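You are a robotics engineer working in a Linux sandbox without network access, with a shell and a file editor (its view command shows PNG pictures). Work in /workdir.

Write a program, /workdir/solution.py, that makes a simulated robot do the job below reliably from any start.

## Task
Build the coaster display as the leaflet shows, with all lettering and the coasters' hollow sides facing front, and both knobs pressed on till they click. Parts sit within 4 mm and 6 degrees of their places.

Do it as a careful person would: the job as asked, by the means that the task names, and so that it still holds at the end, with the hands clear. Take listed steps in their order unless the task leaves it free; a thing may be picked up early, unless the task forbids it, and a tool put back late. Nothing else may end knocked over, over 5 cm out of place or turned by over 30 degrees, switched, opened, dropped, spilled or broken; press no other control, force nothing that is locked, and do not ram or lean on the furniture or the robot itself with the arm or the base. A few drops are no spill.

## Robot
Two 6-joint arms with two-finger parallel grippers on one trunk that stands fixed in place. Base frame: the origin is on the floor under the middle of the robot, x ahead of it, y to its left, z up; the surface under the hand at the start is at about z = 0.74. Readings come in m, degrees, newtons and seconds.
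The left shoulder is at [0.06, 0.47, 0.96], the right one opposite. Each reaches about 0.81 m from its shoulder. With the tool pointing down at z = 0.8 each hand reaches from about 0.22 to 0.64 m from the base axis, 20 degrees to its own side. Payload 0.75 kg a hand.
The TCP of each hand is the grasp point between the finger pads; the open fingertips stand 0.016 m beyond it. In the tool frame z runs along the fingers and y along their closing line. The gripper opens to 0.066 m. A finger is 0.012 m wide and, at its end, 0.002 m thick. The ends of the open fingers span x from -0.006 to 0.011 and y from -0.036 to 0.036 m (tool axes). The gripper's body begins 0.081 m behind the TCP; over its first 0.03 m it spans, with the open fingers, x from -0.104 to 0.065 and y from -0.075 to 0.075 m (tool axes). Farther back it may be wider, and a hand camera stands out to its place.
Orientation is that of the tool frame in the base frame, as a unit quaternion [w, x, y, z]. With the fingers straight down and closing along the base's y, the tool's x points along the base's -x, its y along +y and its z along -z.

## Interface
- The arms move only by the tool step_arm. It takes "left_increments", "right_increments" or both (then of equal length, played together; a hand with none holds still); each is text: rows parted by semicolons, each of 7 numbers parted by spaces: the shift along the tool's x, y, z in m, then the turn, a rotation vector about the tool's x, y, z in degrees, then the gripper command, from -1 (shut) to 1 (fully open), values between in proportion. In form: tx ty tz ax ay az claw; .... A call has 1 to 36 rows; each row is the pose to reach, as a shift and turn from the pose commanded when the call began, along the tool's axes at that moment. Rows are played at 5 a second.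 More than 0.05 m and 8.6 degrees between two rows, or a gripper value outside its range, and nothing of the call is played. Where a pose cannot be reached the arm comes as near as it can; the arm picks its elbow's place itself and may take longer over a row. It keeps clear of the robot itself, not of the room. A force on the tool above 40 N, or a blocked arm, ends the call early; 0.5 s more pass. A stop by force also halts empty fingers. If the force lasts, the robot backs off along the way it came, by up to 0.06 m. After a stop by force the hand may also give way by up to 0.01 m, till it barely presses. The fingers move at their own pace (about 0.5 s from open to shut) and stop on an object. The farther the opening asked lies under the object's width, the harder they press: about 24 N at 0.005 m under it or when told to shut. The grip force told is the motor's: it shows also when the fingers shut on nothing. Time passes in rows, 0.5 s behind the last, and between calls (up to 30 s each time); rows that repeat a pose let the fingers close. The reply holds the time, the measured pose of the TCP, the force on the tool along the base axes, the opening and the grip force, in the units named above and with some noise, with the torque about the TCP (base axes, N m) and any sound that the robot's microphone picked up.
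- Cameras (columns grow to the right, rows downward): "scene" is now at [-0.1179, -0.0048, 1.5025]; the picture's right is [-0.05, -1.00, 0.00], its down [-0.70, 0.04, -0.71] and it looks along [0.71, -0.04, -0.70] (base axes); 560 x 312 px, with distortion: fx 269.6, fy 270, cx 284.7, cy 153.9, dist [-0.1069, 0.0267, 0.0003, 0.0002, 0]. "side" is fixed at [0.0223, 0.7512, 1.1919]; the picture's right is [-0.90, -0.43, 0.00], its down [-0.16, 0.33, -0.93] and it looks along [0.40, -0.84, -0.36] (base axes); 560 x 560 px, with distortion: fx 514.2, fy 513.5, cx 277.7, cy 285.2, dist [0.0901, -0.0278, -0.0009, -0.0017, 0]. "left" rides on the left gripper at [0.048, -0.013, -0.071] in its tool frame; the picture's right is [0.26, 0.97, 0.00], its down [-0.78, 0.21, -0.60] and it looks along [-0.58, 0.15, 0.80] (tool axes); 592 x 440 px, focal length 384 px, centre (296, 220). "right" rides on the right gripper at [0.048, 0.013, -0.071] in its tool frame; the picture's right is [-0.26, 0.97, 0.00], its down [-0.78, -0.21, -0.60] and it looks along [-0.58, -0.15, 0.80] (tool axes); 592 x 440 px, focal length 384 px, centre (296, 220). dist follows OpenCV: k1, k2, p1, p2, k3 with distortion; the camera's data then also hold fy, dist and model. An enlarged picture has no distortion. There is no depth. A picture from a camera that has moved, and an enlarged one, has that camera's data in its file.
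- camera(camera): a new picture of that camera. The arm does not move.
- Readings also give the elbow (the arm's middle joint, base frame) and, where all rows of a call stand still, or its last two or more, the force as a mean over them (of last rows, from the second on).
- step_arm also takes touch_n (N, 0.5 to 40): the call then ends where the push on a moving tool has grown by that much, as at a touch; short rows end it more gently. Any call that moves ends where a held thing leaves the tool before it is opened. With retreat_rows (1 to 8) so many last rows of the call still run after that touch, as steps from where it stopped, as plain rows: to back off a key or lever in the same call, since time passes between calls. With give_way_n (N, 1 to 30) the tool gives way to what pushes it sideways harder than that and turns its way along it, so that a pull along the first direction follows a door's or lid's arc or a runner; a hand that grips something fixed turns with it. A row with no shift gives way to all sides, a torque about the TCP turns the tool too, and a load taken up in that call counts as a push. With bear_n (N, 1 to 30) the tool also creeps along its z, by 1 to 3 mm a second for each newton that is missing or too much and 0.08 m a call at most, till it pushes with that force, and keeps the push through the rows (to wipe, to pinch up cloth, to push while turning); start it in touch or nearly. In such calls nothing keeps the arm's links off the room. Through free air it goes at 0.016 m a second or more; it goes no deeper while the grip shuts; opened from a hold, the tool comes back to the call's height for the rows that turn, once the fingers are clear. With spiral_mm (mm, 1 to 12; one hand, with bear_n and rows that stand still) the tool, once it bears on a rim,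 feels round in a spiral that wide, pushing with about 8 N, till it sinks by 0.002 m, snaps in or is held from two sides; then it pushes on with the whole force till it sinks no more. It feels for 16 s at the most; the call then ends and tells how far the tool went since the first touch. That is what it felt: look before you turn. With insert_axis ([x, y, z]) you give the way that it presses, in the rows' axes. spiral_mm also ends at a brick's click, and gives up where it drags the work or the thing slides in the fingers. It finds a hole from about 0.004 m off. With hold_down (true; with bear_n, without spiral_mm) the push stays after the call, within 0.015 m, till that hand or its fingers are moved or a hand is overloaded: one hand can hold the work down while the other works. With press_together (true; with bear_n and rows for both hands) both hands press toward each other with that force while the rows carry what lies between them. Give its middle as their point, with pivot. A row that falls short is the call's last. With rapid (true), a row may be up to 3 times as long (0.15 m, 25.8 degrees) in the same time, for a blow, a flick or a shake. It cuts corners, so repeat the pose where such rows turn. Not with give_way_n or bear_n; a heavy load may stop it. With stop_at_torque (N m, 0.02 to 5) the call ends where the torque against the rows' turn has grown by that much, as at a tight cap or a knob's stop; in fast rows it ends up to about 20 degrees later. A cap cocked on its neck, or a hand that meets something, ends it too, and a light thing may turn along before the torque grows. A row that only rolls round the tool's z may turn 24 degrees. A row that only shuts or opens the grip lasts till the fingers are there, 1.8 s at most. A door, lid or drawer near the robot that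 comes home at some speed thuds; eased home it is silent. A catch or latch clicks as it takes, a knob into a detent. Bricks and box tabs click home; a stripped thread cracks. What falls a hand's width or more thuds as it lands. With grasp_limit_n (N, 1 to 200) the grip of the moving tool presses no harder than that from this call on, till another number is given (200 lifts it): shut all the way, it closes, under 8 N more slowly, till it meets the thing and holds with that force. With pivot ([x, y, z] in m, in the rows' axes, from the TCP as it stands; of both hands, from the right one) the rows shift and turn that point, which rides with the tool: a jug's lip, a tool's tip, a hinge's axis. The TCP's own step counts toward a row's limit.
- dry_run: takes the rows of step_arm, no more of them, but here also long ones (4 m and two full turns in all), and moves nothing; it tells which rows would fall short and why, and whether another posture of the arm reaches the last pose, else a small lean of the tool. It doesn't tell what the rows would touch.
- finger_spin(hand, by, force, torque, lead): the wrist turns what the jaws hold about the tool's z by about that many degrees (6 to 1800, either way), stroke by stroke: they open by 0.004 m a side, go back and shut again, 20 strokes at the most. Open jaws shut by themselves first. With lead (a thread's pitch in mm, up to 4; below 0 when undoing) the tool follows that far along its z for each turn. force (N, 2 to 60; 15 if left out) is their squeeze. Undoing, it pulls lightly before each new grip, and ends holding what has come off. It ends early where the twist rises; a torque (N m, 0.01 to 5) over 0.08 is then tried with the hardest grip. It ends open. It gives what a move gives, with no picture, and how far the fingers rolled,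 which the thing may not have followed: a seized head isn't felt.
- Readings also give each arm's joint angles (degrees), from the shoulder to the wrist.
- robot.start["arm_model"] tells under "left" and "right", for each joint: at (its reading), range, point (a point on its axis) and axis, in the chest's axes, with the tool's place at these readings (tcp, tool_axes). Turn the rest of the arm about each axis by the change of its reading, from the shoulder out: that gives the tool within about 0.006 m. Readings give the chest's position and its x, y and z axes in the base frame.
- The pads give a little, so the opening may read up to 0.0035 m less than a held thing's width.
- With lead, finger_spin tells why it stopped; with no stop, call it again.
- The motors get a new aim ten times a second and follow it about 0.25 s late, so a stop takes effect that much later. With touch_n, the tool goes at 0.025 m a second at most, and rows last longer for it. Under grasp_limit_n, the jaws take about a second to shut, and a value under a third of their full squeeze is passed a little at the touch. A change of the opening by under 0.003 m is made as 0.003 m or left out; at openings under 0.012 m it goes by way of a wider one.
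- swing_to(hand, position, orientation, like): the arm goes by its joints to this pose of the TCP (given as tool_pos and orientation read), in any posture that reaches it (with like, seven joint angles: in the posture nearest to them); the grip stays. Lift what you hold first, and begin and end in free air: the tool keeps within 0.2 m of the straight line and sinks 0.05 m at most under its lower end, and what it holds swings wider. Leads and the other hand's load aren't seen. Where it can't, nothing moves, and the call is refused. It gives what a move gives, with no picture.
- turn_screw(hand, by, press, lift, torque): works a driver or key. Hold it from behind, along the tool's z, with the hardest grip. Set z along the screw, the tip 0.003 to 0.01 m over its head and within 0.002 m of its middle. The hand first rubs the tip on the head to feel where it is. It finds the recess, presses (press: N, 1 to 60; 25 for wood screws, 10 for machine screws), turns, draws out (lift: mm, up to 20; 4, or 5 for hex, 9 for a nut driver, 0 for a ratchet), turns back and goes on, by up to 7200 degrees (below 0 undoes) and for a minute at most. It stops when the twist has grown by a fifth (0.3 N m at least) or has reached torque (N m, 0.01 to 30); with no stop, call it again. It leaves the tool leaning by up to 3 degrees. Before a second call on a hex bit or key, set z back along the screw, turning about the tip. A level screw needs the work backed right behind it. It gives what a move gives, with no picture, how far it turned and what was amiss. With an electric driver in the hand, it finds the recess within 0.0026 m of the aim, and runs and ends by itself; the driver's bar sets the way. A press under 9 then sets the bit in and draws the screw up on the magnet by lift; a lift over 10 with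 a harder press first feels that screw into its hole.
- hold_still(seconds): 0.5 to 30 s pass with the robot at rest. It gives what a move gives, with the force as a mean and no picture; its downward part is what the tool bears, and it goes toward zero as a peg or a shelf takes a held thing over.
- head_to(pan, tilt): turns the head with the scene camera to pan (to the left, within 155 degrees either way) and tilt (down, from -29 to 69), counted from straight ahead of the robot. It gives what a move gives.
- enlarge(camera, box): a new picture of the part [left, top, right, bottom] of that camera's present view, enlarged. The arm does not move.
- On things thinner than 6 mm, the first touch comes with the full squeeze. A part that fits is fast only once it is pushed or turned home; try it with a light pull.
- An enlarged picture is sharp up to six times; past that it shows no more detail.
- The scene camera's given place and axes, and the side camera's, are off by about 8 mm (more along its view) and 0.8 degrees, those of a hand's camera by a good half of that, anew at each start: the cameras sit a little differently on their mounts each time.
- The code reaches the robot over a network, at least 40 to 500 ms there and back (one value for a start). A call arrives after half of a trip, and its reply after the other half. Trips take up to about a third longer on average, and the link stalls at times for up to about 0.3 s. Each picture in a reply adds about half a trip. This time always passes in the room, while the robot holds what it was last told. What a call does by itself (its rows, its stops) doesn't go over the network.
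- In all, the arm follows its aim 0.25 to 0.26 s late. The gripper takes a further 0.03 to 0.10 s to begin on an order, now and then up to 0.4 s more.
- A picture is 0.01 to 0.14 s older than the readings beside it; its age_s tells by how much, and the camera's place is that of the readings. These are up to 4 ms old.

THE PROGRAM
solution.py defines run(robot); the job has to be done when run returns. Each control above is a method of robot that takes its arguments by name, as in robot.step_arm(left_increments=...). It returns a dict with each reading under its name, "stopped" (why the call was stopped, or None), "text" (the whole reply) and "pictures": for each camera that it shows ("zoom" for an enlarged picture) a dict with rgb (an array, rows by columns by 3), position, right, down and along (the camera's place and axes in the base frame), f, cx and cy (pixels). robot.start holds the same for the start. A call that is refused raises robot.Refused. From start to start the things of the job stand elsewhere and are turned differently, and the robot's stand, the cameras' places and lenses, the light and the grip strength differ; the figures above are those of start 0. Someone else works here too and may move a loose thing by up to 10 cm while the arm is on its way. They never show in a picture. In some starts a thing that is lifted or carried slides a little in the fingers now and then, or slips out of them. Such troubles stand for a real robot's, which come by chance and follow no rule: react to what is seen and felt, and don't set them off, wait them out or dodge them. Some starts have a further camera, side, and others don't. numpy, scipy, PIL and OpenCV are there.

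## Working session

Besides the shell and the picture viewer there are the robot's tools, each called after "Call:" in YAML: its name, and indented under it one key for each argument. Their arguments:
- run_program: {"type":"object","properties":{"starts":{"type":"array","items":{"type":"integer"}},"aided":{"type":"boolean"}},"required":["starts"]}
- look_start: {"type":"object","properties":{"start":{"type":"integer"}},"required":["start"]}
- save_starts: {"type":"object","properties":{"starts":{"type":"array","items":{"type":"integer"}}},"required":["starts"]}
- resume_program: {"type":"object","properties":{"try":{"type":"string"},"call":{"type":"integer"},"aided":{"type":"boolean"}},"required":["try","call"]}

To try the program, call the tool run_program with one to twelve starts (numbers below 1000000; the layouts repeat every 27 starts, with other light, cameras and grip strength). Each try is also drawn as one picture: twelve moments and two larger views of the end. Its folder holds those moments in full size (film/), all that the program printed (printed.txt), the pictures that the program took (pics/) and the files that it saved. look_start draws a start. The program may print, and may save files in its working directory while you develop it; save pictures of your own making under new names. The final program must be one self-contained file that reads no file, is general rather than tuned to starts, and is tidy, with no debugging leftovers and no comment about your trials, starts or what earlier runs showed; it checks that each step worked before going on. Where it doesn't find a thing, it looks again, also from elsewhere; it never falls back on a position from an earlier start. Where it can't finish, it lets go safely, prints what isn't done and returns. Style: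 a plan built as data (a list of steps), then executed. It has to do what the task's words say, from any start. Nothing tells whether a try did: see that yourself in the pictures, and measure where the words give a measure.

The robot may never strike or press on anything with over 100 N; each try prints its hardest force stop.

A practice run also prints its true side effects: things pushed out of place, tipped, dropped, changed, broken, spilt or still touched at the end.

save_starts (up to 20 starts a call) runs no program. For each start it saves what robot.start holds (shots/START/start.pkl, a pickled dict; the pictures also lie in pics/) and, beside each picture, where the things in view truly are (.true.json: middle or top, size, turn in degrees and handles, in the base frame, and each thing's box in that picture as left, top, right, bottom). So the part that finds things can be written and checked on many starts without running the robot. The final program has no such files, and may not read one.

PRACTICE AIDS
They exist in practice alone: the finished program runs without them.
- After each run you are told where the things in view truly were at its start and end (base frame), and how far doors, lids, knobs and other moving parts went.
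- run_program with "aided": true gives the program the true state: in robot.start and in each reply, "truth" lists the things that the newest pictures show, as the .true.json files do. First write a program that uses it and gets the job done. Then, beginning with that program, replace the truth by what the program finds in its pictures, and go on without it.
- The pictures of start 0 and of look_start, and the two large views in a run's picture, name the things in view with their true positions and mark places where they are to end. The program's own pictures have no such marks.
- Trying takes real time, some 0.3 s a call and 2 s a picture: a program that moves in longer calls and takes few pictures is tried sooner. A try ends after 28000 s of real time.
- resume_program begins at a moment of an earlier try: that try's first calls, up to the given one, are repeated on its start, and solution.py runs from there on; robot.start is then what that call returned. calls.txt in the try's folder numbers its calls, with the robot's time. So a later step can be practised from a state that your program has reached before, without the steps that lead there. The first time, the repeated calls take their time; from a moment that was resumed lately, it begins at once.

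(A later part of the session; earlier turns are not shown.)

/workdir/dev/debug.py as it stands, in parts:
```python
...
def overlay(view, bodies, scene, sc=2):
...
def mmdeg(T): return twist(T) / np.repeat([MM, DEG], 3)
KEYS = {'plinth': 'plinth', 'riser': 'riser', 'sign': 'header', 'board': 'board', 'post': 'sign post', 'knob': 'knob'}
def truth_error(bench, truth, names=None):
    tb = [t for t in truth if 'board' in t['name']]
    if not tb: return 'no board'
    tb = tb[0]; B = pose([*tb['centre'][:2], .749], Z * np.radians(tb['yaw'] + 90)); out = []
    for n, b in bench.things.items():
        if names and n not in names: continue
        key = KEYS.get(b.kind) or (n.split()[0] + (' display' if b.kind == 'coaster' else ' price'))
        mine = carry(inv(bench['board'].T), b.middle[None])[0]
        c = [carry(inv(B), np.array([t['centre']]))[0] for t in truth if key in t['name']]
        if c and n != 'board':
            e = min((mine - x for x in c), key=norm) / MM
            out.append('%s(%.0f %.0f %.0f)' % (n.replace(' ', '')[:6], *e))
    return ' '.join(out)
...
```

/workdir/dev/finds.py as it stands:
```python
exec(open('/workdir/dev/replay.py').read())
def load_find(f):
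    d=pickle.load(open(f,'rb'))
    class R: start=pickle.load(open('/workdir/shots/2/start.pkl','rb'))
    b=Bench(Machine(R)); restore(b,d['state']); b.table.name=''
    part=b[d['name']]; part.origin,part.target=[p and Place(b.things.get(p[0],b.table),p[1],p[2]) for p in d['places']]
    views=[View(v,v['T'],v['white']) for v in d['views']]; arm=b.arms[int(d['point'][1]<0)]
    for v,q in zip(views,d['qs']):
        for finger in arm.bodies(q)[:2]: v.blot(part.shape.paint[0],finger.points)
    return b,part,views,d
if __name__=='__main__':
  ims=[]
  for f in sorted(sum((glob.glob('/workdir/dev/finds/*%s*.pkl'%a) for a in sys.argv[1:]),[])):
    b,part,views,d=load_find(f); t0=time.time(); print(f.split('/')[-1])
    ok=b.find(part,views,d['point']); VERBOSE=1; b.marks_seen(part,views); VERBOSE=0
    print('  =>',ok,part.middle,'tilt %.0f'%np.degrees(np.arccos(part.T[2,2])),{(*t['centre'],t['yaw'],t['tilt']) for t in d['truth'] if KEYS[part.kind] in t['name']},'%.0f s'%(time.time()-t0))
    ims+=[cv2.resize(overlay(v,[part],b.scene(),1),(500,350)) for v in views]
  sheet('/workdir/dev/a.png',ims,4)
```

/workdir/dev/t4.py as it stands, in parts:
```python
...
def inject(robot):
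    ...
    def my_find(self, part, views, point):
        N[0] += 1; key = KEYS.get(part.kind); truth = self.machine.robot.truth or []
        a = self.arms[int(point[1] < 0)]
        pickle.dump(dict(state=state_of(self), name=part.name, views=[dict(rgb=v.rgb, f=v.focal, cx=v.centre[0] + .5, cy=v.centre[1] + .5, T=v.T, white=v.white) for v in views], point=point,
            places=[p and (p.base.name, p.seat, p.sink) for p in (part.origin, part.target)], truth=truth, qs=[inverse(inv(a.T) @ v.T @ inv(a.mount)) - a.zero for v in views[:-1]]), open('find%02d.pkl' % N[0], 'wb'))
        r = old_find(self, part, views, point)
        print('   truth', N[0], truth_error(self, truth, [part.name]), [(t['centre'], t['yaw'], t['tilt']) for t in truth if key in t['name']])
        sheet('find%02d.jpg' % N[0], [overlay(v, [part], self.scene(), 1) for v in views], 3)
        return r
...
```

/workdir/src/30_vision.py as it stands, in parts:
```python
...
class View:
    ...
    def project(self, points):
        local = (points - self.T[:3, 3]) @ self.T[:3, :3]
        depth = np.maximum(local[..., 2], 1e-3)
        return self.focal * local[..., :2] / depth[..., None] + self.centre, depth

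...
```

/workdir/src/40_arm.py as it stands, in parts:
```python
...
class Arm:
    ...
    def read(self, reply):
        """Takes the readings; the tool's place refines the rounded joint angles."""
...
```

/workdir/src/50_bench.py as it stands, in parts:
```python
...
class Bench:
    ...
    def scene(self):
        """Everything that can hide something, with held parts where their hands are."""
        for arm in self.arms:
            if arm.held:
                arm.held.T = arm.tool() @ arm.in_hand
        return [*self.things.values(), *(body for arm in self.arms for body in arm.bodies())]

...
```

Call:
run_program:
  starts: [83,110,111,122,150,161]
  aided: true

```text
start 83: the program ran to its end; ended at 751 s after 426 calls; force stops 0; side effects: none; picture: runs/030_start83/film.png
truly, at the start (base frame, m): terrazzo display plinth middle [0.501, 0.001, 0.777], turned -89.0 degrees; slotted oak riser middle [0.376, -0.001, 0.771], turned -89.0 degrees; purple display coaster middle [0.394, -0.321, 0.8], turned -89.0 degrees; blue display coaster middle [0.556, -0.302, 0.8], turned -89.0 degrees; green display coaster middle [0.286, -0.323, 0.8], turned -89.0 degrees; yellow display coaster middle [0.448, -0.304, 0.8], turned -89.0 degrees; orange display coaster middle [0.34, -0.306, 0.8], turned -89.0 degrees; red display coaster middle [0.502, -0.319, 0.8], turned -89.0 degrees; sign post middle [0.525, 0.342, 0.852], turned -89.0 degrees; sign post middle [0.526, 0.272, 0.852], turned -89.0 degrees; header sign middle [0.296, -0.002, 0.769], turned -89.0 degrees; black price tile middle [0.346, 0.303, 0.774], turned -89.0 degrees; white price tile middle [0.286, 0.302, 0.774], turned -89.0 degrees; post knob middle [0.435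, 0.34, 0.762], turned -89.0 degrees; post knob middle [0.418, 0.241, 0.762], turned -166.0 degrees; coaster display work board middle [0.416, 0.0, 0.753], turned -89.0 degrees
truly, at the end (base frame, m): terrazzo display plinth middle [0.357, 0.006, 0.777], turned -85.0 degrees; slotted oak riser middle [0.395, 0.009, 0.813], turned -85.0 degrees; purple display coaster middle [0.393, -0.321, 0.8], turned -89.0 degrees; blue display coaster middle [0.555, -0.302, 0.8], turned -89.0 degrees; green display coaster middle [0.285, -0.323, 0.8], turned -89.0 degrees; yellow display coaster middle [0.447, -0.304, 0.8], turned -89.0 degrees; orange display coaster middle [0.339, -0.306, 0.8], turned -89.0 degrees; red display coaster middle [0.501, -0.319, 0.8], turned -89.0 degrees; sign post middle [0.524, 0.341, 0.852], turned -89.0 degrees; sign post middle [0.629, -0.073, 0.748], turned 168.0 degrees; header sign middle [0.438, -0.45, 0.76], turned -1.0 degrees; black price tile middle [0.345, 0.303, 0.774], turned -89.0 degrees; white price tile middle [0.285, 0.302, 0.774], turned -89.0 degrees; post knob middle [0.434, 0.34, 0.762], turned -89.0 degrees; post knob middle [0.417, 0.241, 0.762], turned -166.0 degrees
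Trouble: TEST drop of riser here. 95 | Trouble: TEST drop of sign there. 186 | Trouble: TEST drop of post 1 there. 353 | Trouble: no hand can move the post 1. 382 | Trouble: no hand can move the post 1. 397 | Trouble: no hand can move the post 1. 412 | UNDONE mount ('post 1', 'post 2')

start 110: the program ran to its end; ended at 1753 s after 1091 calls; force stops 0; side effects: none; picture: runs/030_start110/film.png
truly, at the start (base frame, m): terrazzo display plinth middle [0.501, 0.001, 0.777], turned -89.0 degrees; slotted oak riser middle [0.376, -0.001, 0.771], turned -89.0 degrees; purple display coaster middle [0.394, -0.321, 0.8], turned -89.0 degrees; blue display coaster middle [0.556, -0.302, 0.8], turned -89.0 degrees; green display coaster middle [0.286, -0.323, 0.8], turned -89.0 degrees; yellow display coaster middle [0.448, -0.304, 0.8], turned -89.0 degrees; orange display coaster middle [0.34, -0.306, 0.8], turned -89.0 degrees; red display coaster middle [0.502, -0.319, 0.8], turned -89.0 degrees; sign post middle [0.525, 0.341, 0.852], turned -89.0 degrees; sign post middle [0.526, 0.271, 0.852], turned -89.0 degrees; header sign middle [0.296, -0.002, 0.769], turned -89.0 degrees; black price tile middle [0.346, 0.303, 0.774], turned -89.0 degrees; white price tile middle [0.286, 0.302, 0.774], turned -89.0 degrees; post knob middle [0.435, 0.34, 0.762], turned -89.0 degrees; post knob middle [0.418, 0.241, 0.762], turned -166.0 degrees; coaster display work board middle [0.416, -0.001, 0.753], turned -89.0 degrees
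truly, at the end (base frame, m): terrazzo display plinth middle [0.376, 0.002, 0.777], turned -87.0 degrees; slotted oak riser middle [0.413, 0.004, 0.813], turned -88.0 degrees; purple display coaster middle [0.409, 0.108, 0.868], turned -88.0 degrees; blue display coaster middle [0.413, 0.006, 0.868], turned -88.0 degrees; green display coaster middle [0.417, -0.099, 0.868], turned -88.0 degrees; yellow display coaster middle [0.36, 0.105, 0.823], turned -87.0 degrees; orange display coaster middle [0.364, -0.002, 0.823], turned -87.0 degrees; red display coaster middle [0.368, -0.102, 0.823], turned -88.0 degrees; sign post middle [0.405, 0.183, 0.871], turned -138.0 degrees; sign post middle [0.42, -0.176, 0.871], turned -173.0 degrees; header sign middle [0.413, 0.003, 0.943], turned -87.0 degrees; black price tile middle [0.326, 0.052, 0.8], turned -87.0 degrees; white price tile middle [0.33, -0.054, 0.8], turned -88.0 degrees; post knob middle [0.405, 0.183, 0.977], turned 154.0 degrees; post knob middle [0.42, -0.176, 0.977], turned -63.0 degrees
Trouble: TEST drop of riser here. 95 | Trouble: TEST drop of sign here. 186 | Trouble: TEST drop of post 1 here. 391 | Trouble: TEST drop of knob 2 here. 1015 | BUILT

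start 111: the program ran to its end; ended at 964 s after 558 calls; force stops 0; side effects: none; picture: runs/030_start111/film.png
truly, at the start (base frame, m): terrazzo display plinth middle [0.546, 0.003, 0.777], turned -89.0 degrees; slotted oak riser middle [0.421, 0.001, 0.771], turned -89.0 degrees; purple display coaster middle [0.44, -0.319, 0.8], turned -89.0 degrees; blue display coaster middle [0.601, -0.3, 0.8], turned -89.0 degrees; green display coaster middle [0.332, -0.321, 0.8], turned -89.0 degrees; yellow display coaster middle [0.493, -0.302, 0.8], turned -89.0 degrees; orange display coaster middle [0.385, -0.304, 0.8], turned -89.0 degrees; red display coaster middle [0.548, -0.317, 0.8], turned -89.0 degrees; sign post middle [0.57, 0.344, 0.852], turned -89.0 degrees; sign post middle [0.571, 0.274, 0.852], turned -89.0 degrees; header sign middle [0.341, -0.001, 0.769], turned -89.0 degrees; black price tile middle [0.39, 0.305, 0.774], turned -89.0 degrees; white price tile middle [0.33, 0.304, 0.774], turned -89.0 degrees; post knob middle [0.481, 0.317, 0.762], turned 106.0 degrees; post knob middle [0.481, 0.272, 0.762], turned -89.0 degrees; coaster display work board middle [0.461, 0.002, 0.753], turned -89.0 degrees
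truly, at the end (base frame, m): terrazzo display plinth middle [0.379, -0.008, 0.777], turned -90.0 degrees; slotted oak riser middle [0.416, -0.008, 0.813], turned -90.0 degrees; purple display coaster middle [0.439, -0.319, 0.8], turned -89.0 degrees; blue display coaster middle [0.601, -0.3, 0.8], turned -89.0 degrees; green display coaster middle [0.331, -0.321, 0.8], turned -89.0 degrees; yellow display coaster middle [0.493, -0.302, 0.8], turned -89.0 degrees; orange display coaster middle [0.385, -0.304, 0.8], turned -89.0 degrees; red display coaster middle [0.547, -0.317, 0.8], turned -89.0 degrees; sign post middle [0.417, 0.172, 0.871], turned -120.0 degrees; sign post middle [0.416, -0.188, 0.871], turned -1.0 degrees; header sign middle [0.462, 0.447, 0.76], turned -179.0 degrees; black price tile middle [0.389, 0.298, 0.78], turned -89.0 degrees; white price tile middle [0.332, -0.061, 0.8], turned -90.0 degrees; post knob middle [0.48, 0.317, 0.762], turned 106.0 degrees; post knob middle [0.48, 0.272, 0.762], turned -89.0 degrees
Trouble: TEST drop of riser there. 95 | Trouble: TEST drop of sign here. 146 | Trouble: TEST drop of post 1 there. 354 | Trouble: the move was stopped: stopped in row 7 (left hand): the held thing left the tool; | CRASH TypeError("'in <string>' requires string as left operand, not NoneType")

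start 122: the program ran to its end; ended at 481 s after 259 calls; force stops 0; side effects: none; picture: runs/030_start122/film.png
truly, at the start (base frame, m): terrazzo display plinth middle [0.541, -0.011, 0.777], turned 83.0 degrees; slotted oak riser middle [0.421, -0.041, 0.771], turned -91.0 degrees; purple display coaster middle [0.43, -0.361, 0.8], turned -91.0 degrees; blue display coaster middle [0.592, -0.347, 0.8], turned -91.0 degrees; green display coaster middle [0.322, -0.359, 0.8], turned -91.0 degrees; yellow display coaster middle [0.484, -0.345, 0.8], turned -91.0 degrees; orange display coaster middle [0.376, -0.344, 0.8], turned -91.0 degrees; red display coaster middle [0.538, -0.362, 0.8], turned -91.0 degrees; sign post middle [0.58, 0.297, 0.852], turned -91.0 degrees; sign post middle [0.579, 0.227, 0.852], turned -91.0 degrees; header sign middle [0.365, -0.04, 0.769], turned -95.0 degrees; black price tile middle [0.4, 0.265, 0.774], turned -91.0 degrees; white price tile middle [0.34, 0.265, 0.774], turned -91.0 degrees; post knob middle [0.475, 0.313, 0.762], turned 6.0 degrees; post knob middle [0.489, 0.229, 0.762], turned -91.0 degrees; coaster display work board middle [0.461, -0.041, 0.753], turned -91.0 degrees
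truly, at the end (base frame, m): terrazzo display plinth middle [0.541, -0.011, 0.777], turned 83.0 degrees; slotted oak riser middle [0.467, -0.487, 0.763], turned -1.0 degrees; purple display coaster middle [0.43, -0.361, 0.8], turned -91.0 degrees; blue display coaster middle [0.592, -0.347, 0.8], turned -91.0 degrees; green display coaster middle [0.322, -0.359, 0.8], turned -91.0 degrees; yellow display coaster middle [0.484, -0.345, 0.8], turned -91.0 degrees; orange display coaster middle [0.376, -0.344, 0.8], turned -91.0 degrees; red display coaster middle [0.538, -0.362, 0.8], turned -91.0 degrees; sign post middle [0.58, 0.297, 0.852], turned -91.0 degrees; sign post middle [0.579, 0.227, 0.852], turned -91.0 degrees; header sign middle [0.479, -0.665, 0.75], turned -178.0 degrees; black price tile middle [0.4, 0.265, 0.774], turned -91.0 degrees; white price tile middle [0.34, 0.265, 0.774], turned -91.0 degrees; post knob middle [0.475, 0.313, 0.762], turned 6.0 degrees; post knob middle [0.489, 0.229, 0.762], turned -91.0 degrees
Trouble: TEST drop of riser here. 95 | Trouble: TEST drop of sign there. 186 | Trouble: no hand can move the sign. 215 | Trouble: no hand can move the sign. 230 | Trouble: no hand can move the sign. 245 | UNDONE set_aside ('sign', 'knob 1', 'knob 2')

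start 150: the program ran to its end; ended at 1976 s after 1126 calls; force stops 0; side effects: none; picture: runs/030_start150/film.png
truly, at the start (base frame, m): terrazzo display plinth middle [0.49, -0.026, 0.777], turned -89.0 degrees; slotted oak riser middle [0.365, -0.028, 0.771], turned -89.0 degrees; purple display coaster middle [0.383, -0.348, 0.8], turned -89.0 degrees; blue display coaster middle [0.545, -0.329, 0.8], turned -89.0 degrees; green display coaster middle [0.275, -0.35, 0.8], turned -89.0 degrees; yellow display coaster middle [0.437, -0.331, 0.8], turned -89.0 degrees; orange display coaster middle [0.329, -0.333, 0.8], turned -89.0 degrees; red display coaster middle [0.491, -0.346, 0.8], turned -89.0 degrees; sign post middle [0.515, 0.314, 0.852], turned -89.0 degrees; sign post middle [0.516, 0.244, 0.852], turned -89.0 degrees; header sign middle [0.285, -0.029, 0.769], turned -89.0 degrees; black price tile middle [0.336, 0.277, 0.774], turned -89.0 degrees; white price tile middle [0.276, 0.276, 0.774], turned -89.0 degrees; post knob middle [0.412, 0.288, 0.762], turned -62.0 degrees; post knob middle [0.426, 0.243, 0.762], turned -89.0 degrees; coaster display work board middle [0.405, -0.027, 0.753], turned -89.0 degrees
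truly, at the end (base frame, m): terrazzo display plinth middle [0.36, -0.008, 0.777], turned -84.0 degrees; slotted oak riser middle [0.397, -0.004, 0.813], turned 96.0 degrees; purple display coaster middle [0.387, 0.104, 0.868], turned -84.0 degrees; blue display coaster middle [0.398, -0.007, 0.868], turned -84.0 degrees; green display coaster middle [0.408, -0.113, 0.868], turned -84.0 degrees; yellow display coaster middle [0.338, 0.093, 0.823], turned -84.0 degrees; orange display coaster middle [0.348, -0.007, 0.823], turned -84.0 degrees; red display coaster middle [0.359, -0.113, 0.823], turned -85.0 degrees; sign post middle [0.38, 0.174, 0.871], turned 117.0 degrees; sign post middle [0.415, -0.184, 0.871], turned -159.0 degrees; header sign middle [0.398, -0.004, 0.943], turned -84.0 degrees; black price tile middle [0.308, 0.039, 0.8], turned -85.0 degrees; white price tile middle [0.318, -0.066, 0.8], turned -85.0 degrees; post knob middle [0.38, 0.174, 0.977], turned -21.0 degrees; post knob middle [0.415, -0.184, 0.977], turned 165.0 degrees
Trouble: TEST drop of riser here. 95 | Trouble: TEST drop of sign there. 186 | Trouble: TEST drop of post 1 here. 423 | Trouble: TEST drop of knob 2 there. 1051 | BUILT

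start 161: the program ran to its end; ended at 865 s after 486 calls; force stops 0; side effects: none; picture: runs/030_start161/film.png
truly, at the start (base frame, m): terrazzo display plinth middle [0.574, -0.045, 0.777], turned 88.0 degrees; slotted oak riser middle [0.462, -0.131, 0.771], turned 93.0 degrees; purple display coaster middle [0.488, -0.376, 0.8], turned -89.0 degrees; blue display coaster middle [0.65, -0.356, 0.8], turned -89.0 degrees; green display coaster middle [0.38, -0.378, 0.8], turned -89.0 degrees; yellow display coaster middle [0.542, -0.358, 0.8], turned -89.0 degrees; orange display coaster middle [0.434, -0.361, 0.8], turned -89.0 degrees; red display coaster middle [0.596, -0.373, 0.8], turned -89.0 degrees; sign post middle [0.613, 0.288, 0.852], turned -89.0 degrees; sign post middle [0.615, 0.218, 0.852], turned -89.0 degrees; header sign middle [0.387, -0.058, 0.769], turned -89.0 degrees; black price tile middle [0.434, 0.248, 0.774], turned -89.0 degrees; white price tile middle [0.374, 0.247, 0.774], turned -89.0 degrees; post knob middle [0.531, 0.333, 0.762], turned 139.0 degrees; post knob middle [0.533, 0.226, 0.762], turned -35.0 degrees; coaster display work board middle [0.507, -0.055, 0.753], turned -89.0 degrees
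truly, at the end (base frame, m): terrazzo display plinth middle [0.404, -0.027, 0.777], turned 90.0 degrees; slotted oak riser middle [0.367, -0.027, 0.813], turned 90.0 degrees; purple display coaster middle [0.487, -0.375, 0.8], turned -89.0 degrees; blue display coaster middle [0.649, -0.355, 0.8], turned -89.0 degrees; green display coaster middle [0.379, -0.378, 0.8], turned -89.0 degrees; yellow display coaster middle [0.541, -0.358, 0.8], turned -89.0 degrees; orange display coaster middle [0.433, -0.361, 0.8], turned -89.0 degrees; red display coaster middle [0.595, -0.373, 0.8], turned -89.0 degrees; sign post middle [0.612, 0.288, 0.852], turned -89.0 degrees; sign post middle [0.729, 0.252, 0.751], turned -42.0 degrees; header sign middle [0.53, -0.56, 0.76], turned -179.0 degrees; black price tile middle [0.433, 0.248, 0.774], turned -89.0 degrees; white price tile middle [0.373, 0.247, 0.774], turned -89.0 degrees; post knob middle [0.53, 0.333, 0.762], turned 139.0 degrees; post knob middle [0.532, 0.226, 0.762], turned -35.0 degrees
Trouble: TEST drop of riser here. 94 | Trouble: the riser is not where it was. 126 | Trouble: TEST drop of sign here. 206 | Trouble: TEST drop of post 1 here. 413 | Trouble: no hand can move the post 1. 442 | Trouble: no hand can move the post 1. 457 | Trouble: no hand can move the post 1. 472 | UNDONE mount ('post 1', 'post 2')
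```

```bash
cd /workdir/runs; tail -n 32 030_start111/log.txt | cut -c1-200 | grep -v "File\|\^\^"; echo; for f in 0[12]*/log.txt 03*/log.txt; do awk -v f=$f '/^(riser|sign|post|black|white|purple|blue|green|yellow|orange|red|knob).* (left|right) /{last=$0} /left the tool|slipped out/{print f, "|", last, "|", substr($0,1,75), $NF}' $f; done; ls -d 0[12]*_start* 03*_start* | wc -l
```

```text
   follow sign 0.95 0.95 [ 0. -0.  0. -0. -0. -0.]
   follow plinth 0.90 0.82 [-0.    0.   -0.   -0.   -0.01  0.  ]
   follow knob 1 0.90 0.89 [-0. -0.  0. -0.  0. -0.]
   follow knob 2 0.84 0.82 [ 1.54  1.46 -0.   -0.    0.   -0.  ]
   find black tile 0/122 32/40 33/52 8/168 37/81 38/89 6/14 38/90 31/119 5/121 9/102 39/132 38/3 41/122 33/174 34/57 29/1 6/16
   found 101.943405 208 0.0 [364.36 319.01 789.75  35.14 119.48 -26.37]
  Traceback (most recent call last):
TypeError: 'in <string>' requires string as left operand, not NoneType

CRASH TypeError("'in <string>' requires string as left operand, not NoneType")
 cpu 162.45461549700002

020_start0/log.txt | knob 1 right 2.75 802 | back: the knob 1 slipped out of the fingers fingers
020_start0/log.txt | knob 1 right 2.75 802 | TROUBLE the knob 1 slipped out of the fingers 877 877
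020_start1/log.txt | knob 1 right 2.62 768 | back: the knob 1 slipped out of the fingers fingers
020_start1/log.txt | knob 1 right 2.62 768 | TROUBLE the knob 1 slipped out of the fingers 839 839
020_start3/log.txt | knob 1 right 2.73 843 | back: the knob 1 slipped out of the fingers fingers
020_start3/log.txt | knob 1 right 2.73 843 | TROUBLE the knob 1 slipped out of the fingers 916 916
026_start74/log.txt | sign right 0.30 122 | Trouble: the move was stopped: stopped in row 11 (right hand): the held thi 139
027_start56/log.txt | sign right 0.22 734 | Trouble: the move was stopped: stopped in row 7 (right hand): the held thin 753
027_start67/log.txt | sign left 0.19 112 | Trouble: the move was stopped: stopped in row 13 (left hand): the held thin 129
028_start83/log.txt | sign right 8.85 251 | Trouble: the move was stopped: stopped in row 5 (right hand): the held thin 270
028_start83/log.txt | riser left 0.03 426 | Trouble: the move was stopped: stopped in row 5 (left hand): the held thing 445
028_start83/log.txt | post 1 left 0.84 580 | Trouble: the post 1 slipped out of the fingers. 597 597
030_start111/log.txt | black tile left 0.03 512 | Trouble: the move was stopped: stopped in row 7 (left hand): the held thing 529
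48
```

View /workdir/runs/030_start111/film.png

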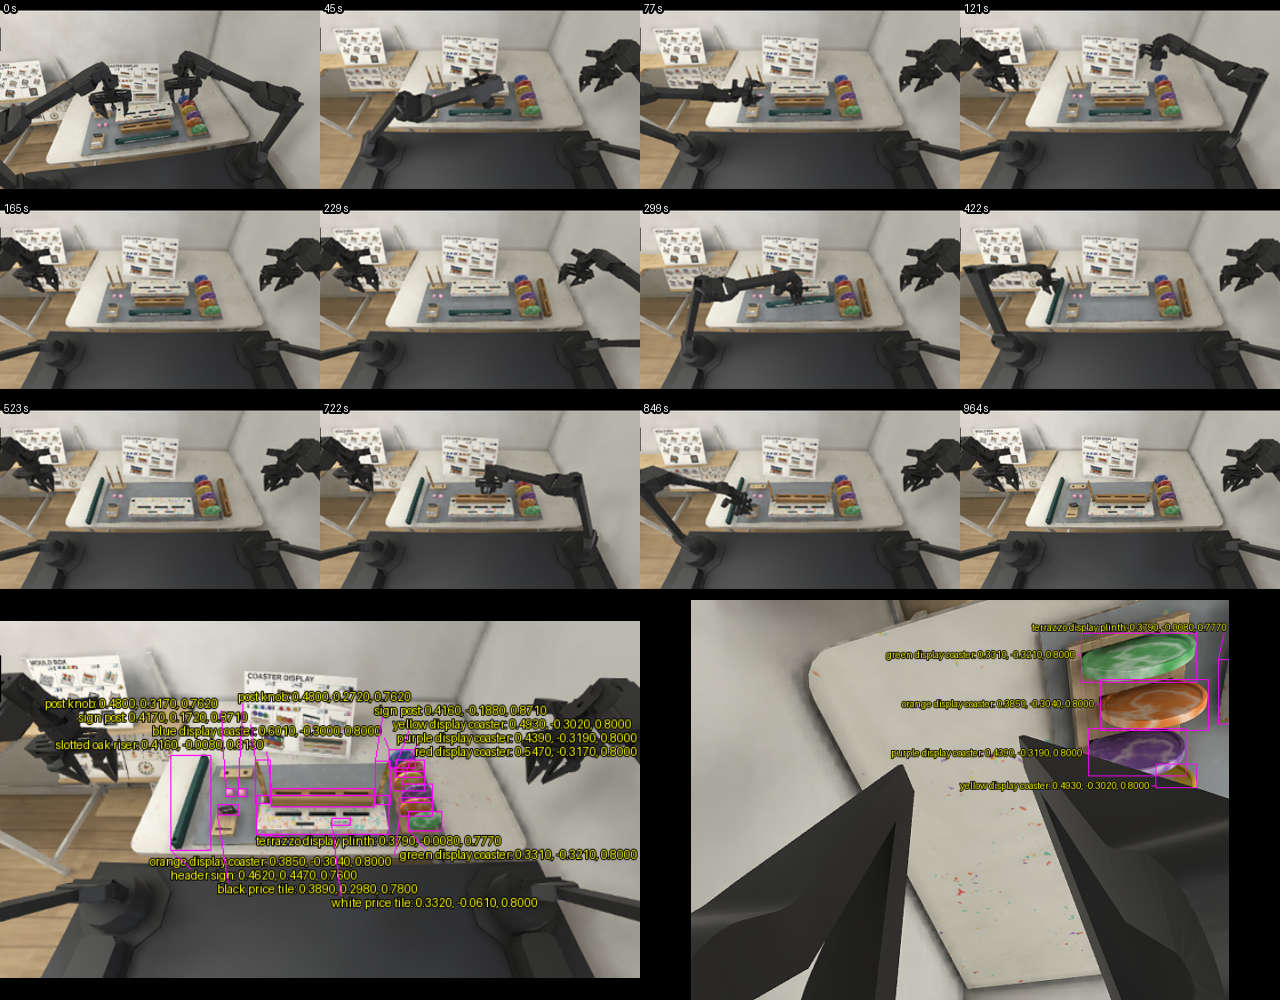

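```bash
cd /workdir; sed -i "s/KEYS = {'plinth'/KEYS = {'tile': 'price tile', 'coaster': 'display coaster', 'plinth'/; s/key = KEYS.get(b.kind) or (n.split()\[0\] + (' display' if b.kind == 'coaster' else ' price'))/key = key_of(b)/" dev/debug.py; cat >> dev/debug.py <<'EOF'
def key_of(b): return (b.name.split()[0] + ' ' if b.kind in ('tile', 'coaster') else '') + KEYS[b.kind]
EOF
sed -i "s/key = KEYS.get(part.kind)/key = key_of(part)/" dev/t4.py
for r in runs/029_* runs/030_*; do for f in $r/find*.pkl; do [ -f $f ] && cp $f dev/finds/$(basename $r)_$(basename $f | sed 's/find//'); done; done; rm dev/finds/029_start143_{05,06,07,08,09,10,11,12,13,14}.pkl
python - <<'EOF'
s=open('/workdir/dev/finds.py').read()
s=s.replace("KEYS[part.kind] in t['name']","key_of(part) in t['name']").replace("ims+=[cv2.resize(overlay(v,[part],b.scene(),1),(500,350)) for v in views]","ims+=[near(v,part,b) for v in views]+[np.zeros((300,300,3),'u1')]*(5-len(views))").replace("ims,4)","ims,5)")
s=s.replace("if __name__","""def near(v,part,b):
    im=overlay(v,[part],b.scene(),2); c,dep=v.project(part.middle); r=max(40,1.6*part.shape.radius*v.focal/max(dep,.1))*2
    return cv2.warpAffine(im,np.array([[150/r,0,150-c[0]*2*150/r],[0,150/r,150-c[1]*2*150/r]]),(300,300),flags=cv2.INTER_AREA)
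if __name__""")
open('/workdir/dev/finds.py','w').write(s)
EOF
python dev/finds.py 030_start111_04 030_start161_01 030_start161_02 2>&1 | cut -c1-200; grep -A8 "TEST drop of riser" runs/030_start161/log.txt | cut -c1-200 | head -30; grep -B6 "not where" runs/030_start161/log.txt | cut -c1-200
```

```text
/workdir/dev/finds.py:19: RuntimeWarning: invalid value encountered in arccos
  print('  =>',ok,part.middle,'tilt %.0f'%np.degrees(np.arccos(part.T[2,2])),{(*t['centre'],t['yaw'],t['tilt']) for t in d['truth'] if key_of(part) in t['name']},'%.0f s'%(time.time()-t0))
030_start111_04.pkl
   find black tile 0/122 32/40 33/52 8/168 37/81 38/89 6/14 38/90 31/119 5/121 9/102 39/132 38/3 41/122 33/174 34/57 29/1 6/16
   found 101.943405 208 0.0 [364.36 319.01 789.75  35.14 119.48 -26.37]
  => False [0.37 0.28 0.76] tilt 2 {(0.389, 0.298, 0.78, -89.0, 18)} 8 s
030_start161_01.pkl
   find riser 695/179 224/134 369/74 874/1 220/99 695/179 417/20 695/179 417/20 874/1 417/20 417/20 1013/1 392/86 730/179 252/94 980/0
   found 1005.20703 1020 3.51952272773979 [ 464.78 -141.58  749.03    0.01   -0.6     2.97]
  marks 2.41 0.78 1.00
  marks 3.05 0.98 0.98
  marks 2.22 0.75 0.88
  marks 2.58 0.68 0.51
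  marks 2.47 0.77 1.00
  => True [ 0.46 -0.14  0.77] tilt 1 {(0.471, -0.123, 0.771, 94.0, 0)} 12 s
030_start161_02.pkl
   find sign 338/35 341/36 202/156 340/35 254/156 236/24 249/42 458/26 234/24 256/145 256/145 256/145 311/14 149/112 262/163 198/68 903/0
   found 956.7397 1039 1.8180812896329914 [381.15 -62.94 749.    -0.    -0.     4.06]
  marks 2.45 0.31 1.00
  marks 2.33 0.59 0.84
  marks 2.46 0.45 1.00
  marks 2.53 0.56 1.00
  => True [ 0.38 -0.06  0.77] tilt nan {(0.386, -0.046, 0.769, -85.0, 0)} 11 s
Trouble: TEST drop of riser here. 94
   follow board 0.54 0.47 [-9.51 -1.43  0.    0.    0.   -0.5 ]
   follow sign 0.99 0.99 [ 0.  0.  0.  0. -0. -0.]
   follow plinth 0.82 0.74 [ 1.5   0.08 -0.    0.    0.01 -0.  ]
   follow knob 1 0.84 0.81 [-0.  0. -0.  0.  0. -0.]
   follow knob 2 0.93 0.92 [ 1.51  1.49  0.    0.    0.   -0.  ]
   find riser 695/179 224/134 369/74 874/1 220/99 695/179 417/20 695/179 417/20 874/1 417/20 417/20 1013/1 392/86 730/179 252/94 980/0
   found 1005.20703 1020 3.51952272773979 [ 464.78 -141.58  749.03    0.01   -0.6     2.97]
   truth 1 no board [([0.471, -0.123, 0.771], 94.0, 0)]
   find riser 695/179 224/134 369/74 874/1 220/99 695/179 417/20 695/179 417/20 874/1 417/20 417/20 1013/1 392/86 730/179 252/94 980/0
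   found 1005.20703 1020 3.51952272773979 [ 464.78 -141.58  749.03    0.01   -0.6     2.97]
   truth 1 no board [([0.471, -0.123, 0.771], 94.0, 0)]
riser right 1.97 123
   follow riser 0.13 0.95 [-21.4  -21.93   0.22   0.     0.6   -0.5 ]
   moved 192.78902 194 7.666996
Trouble: the riser is not where it was. 126
```

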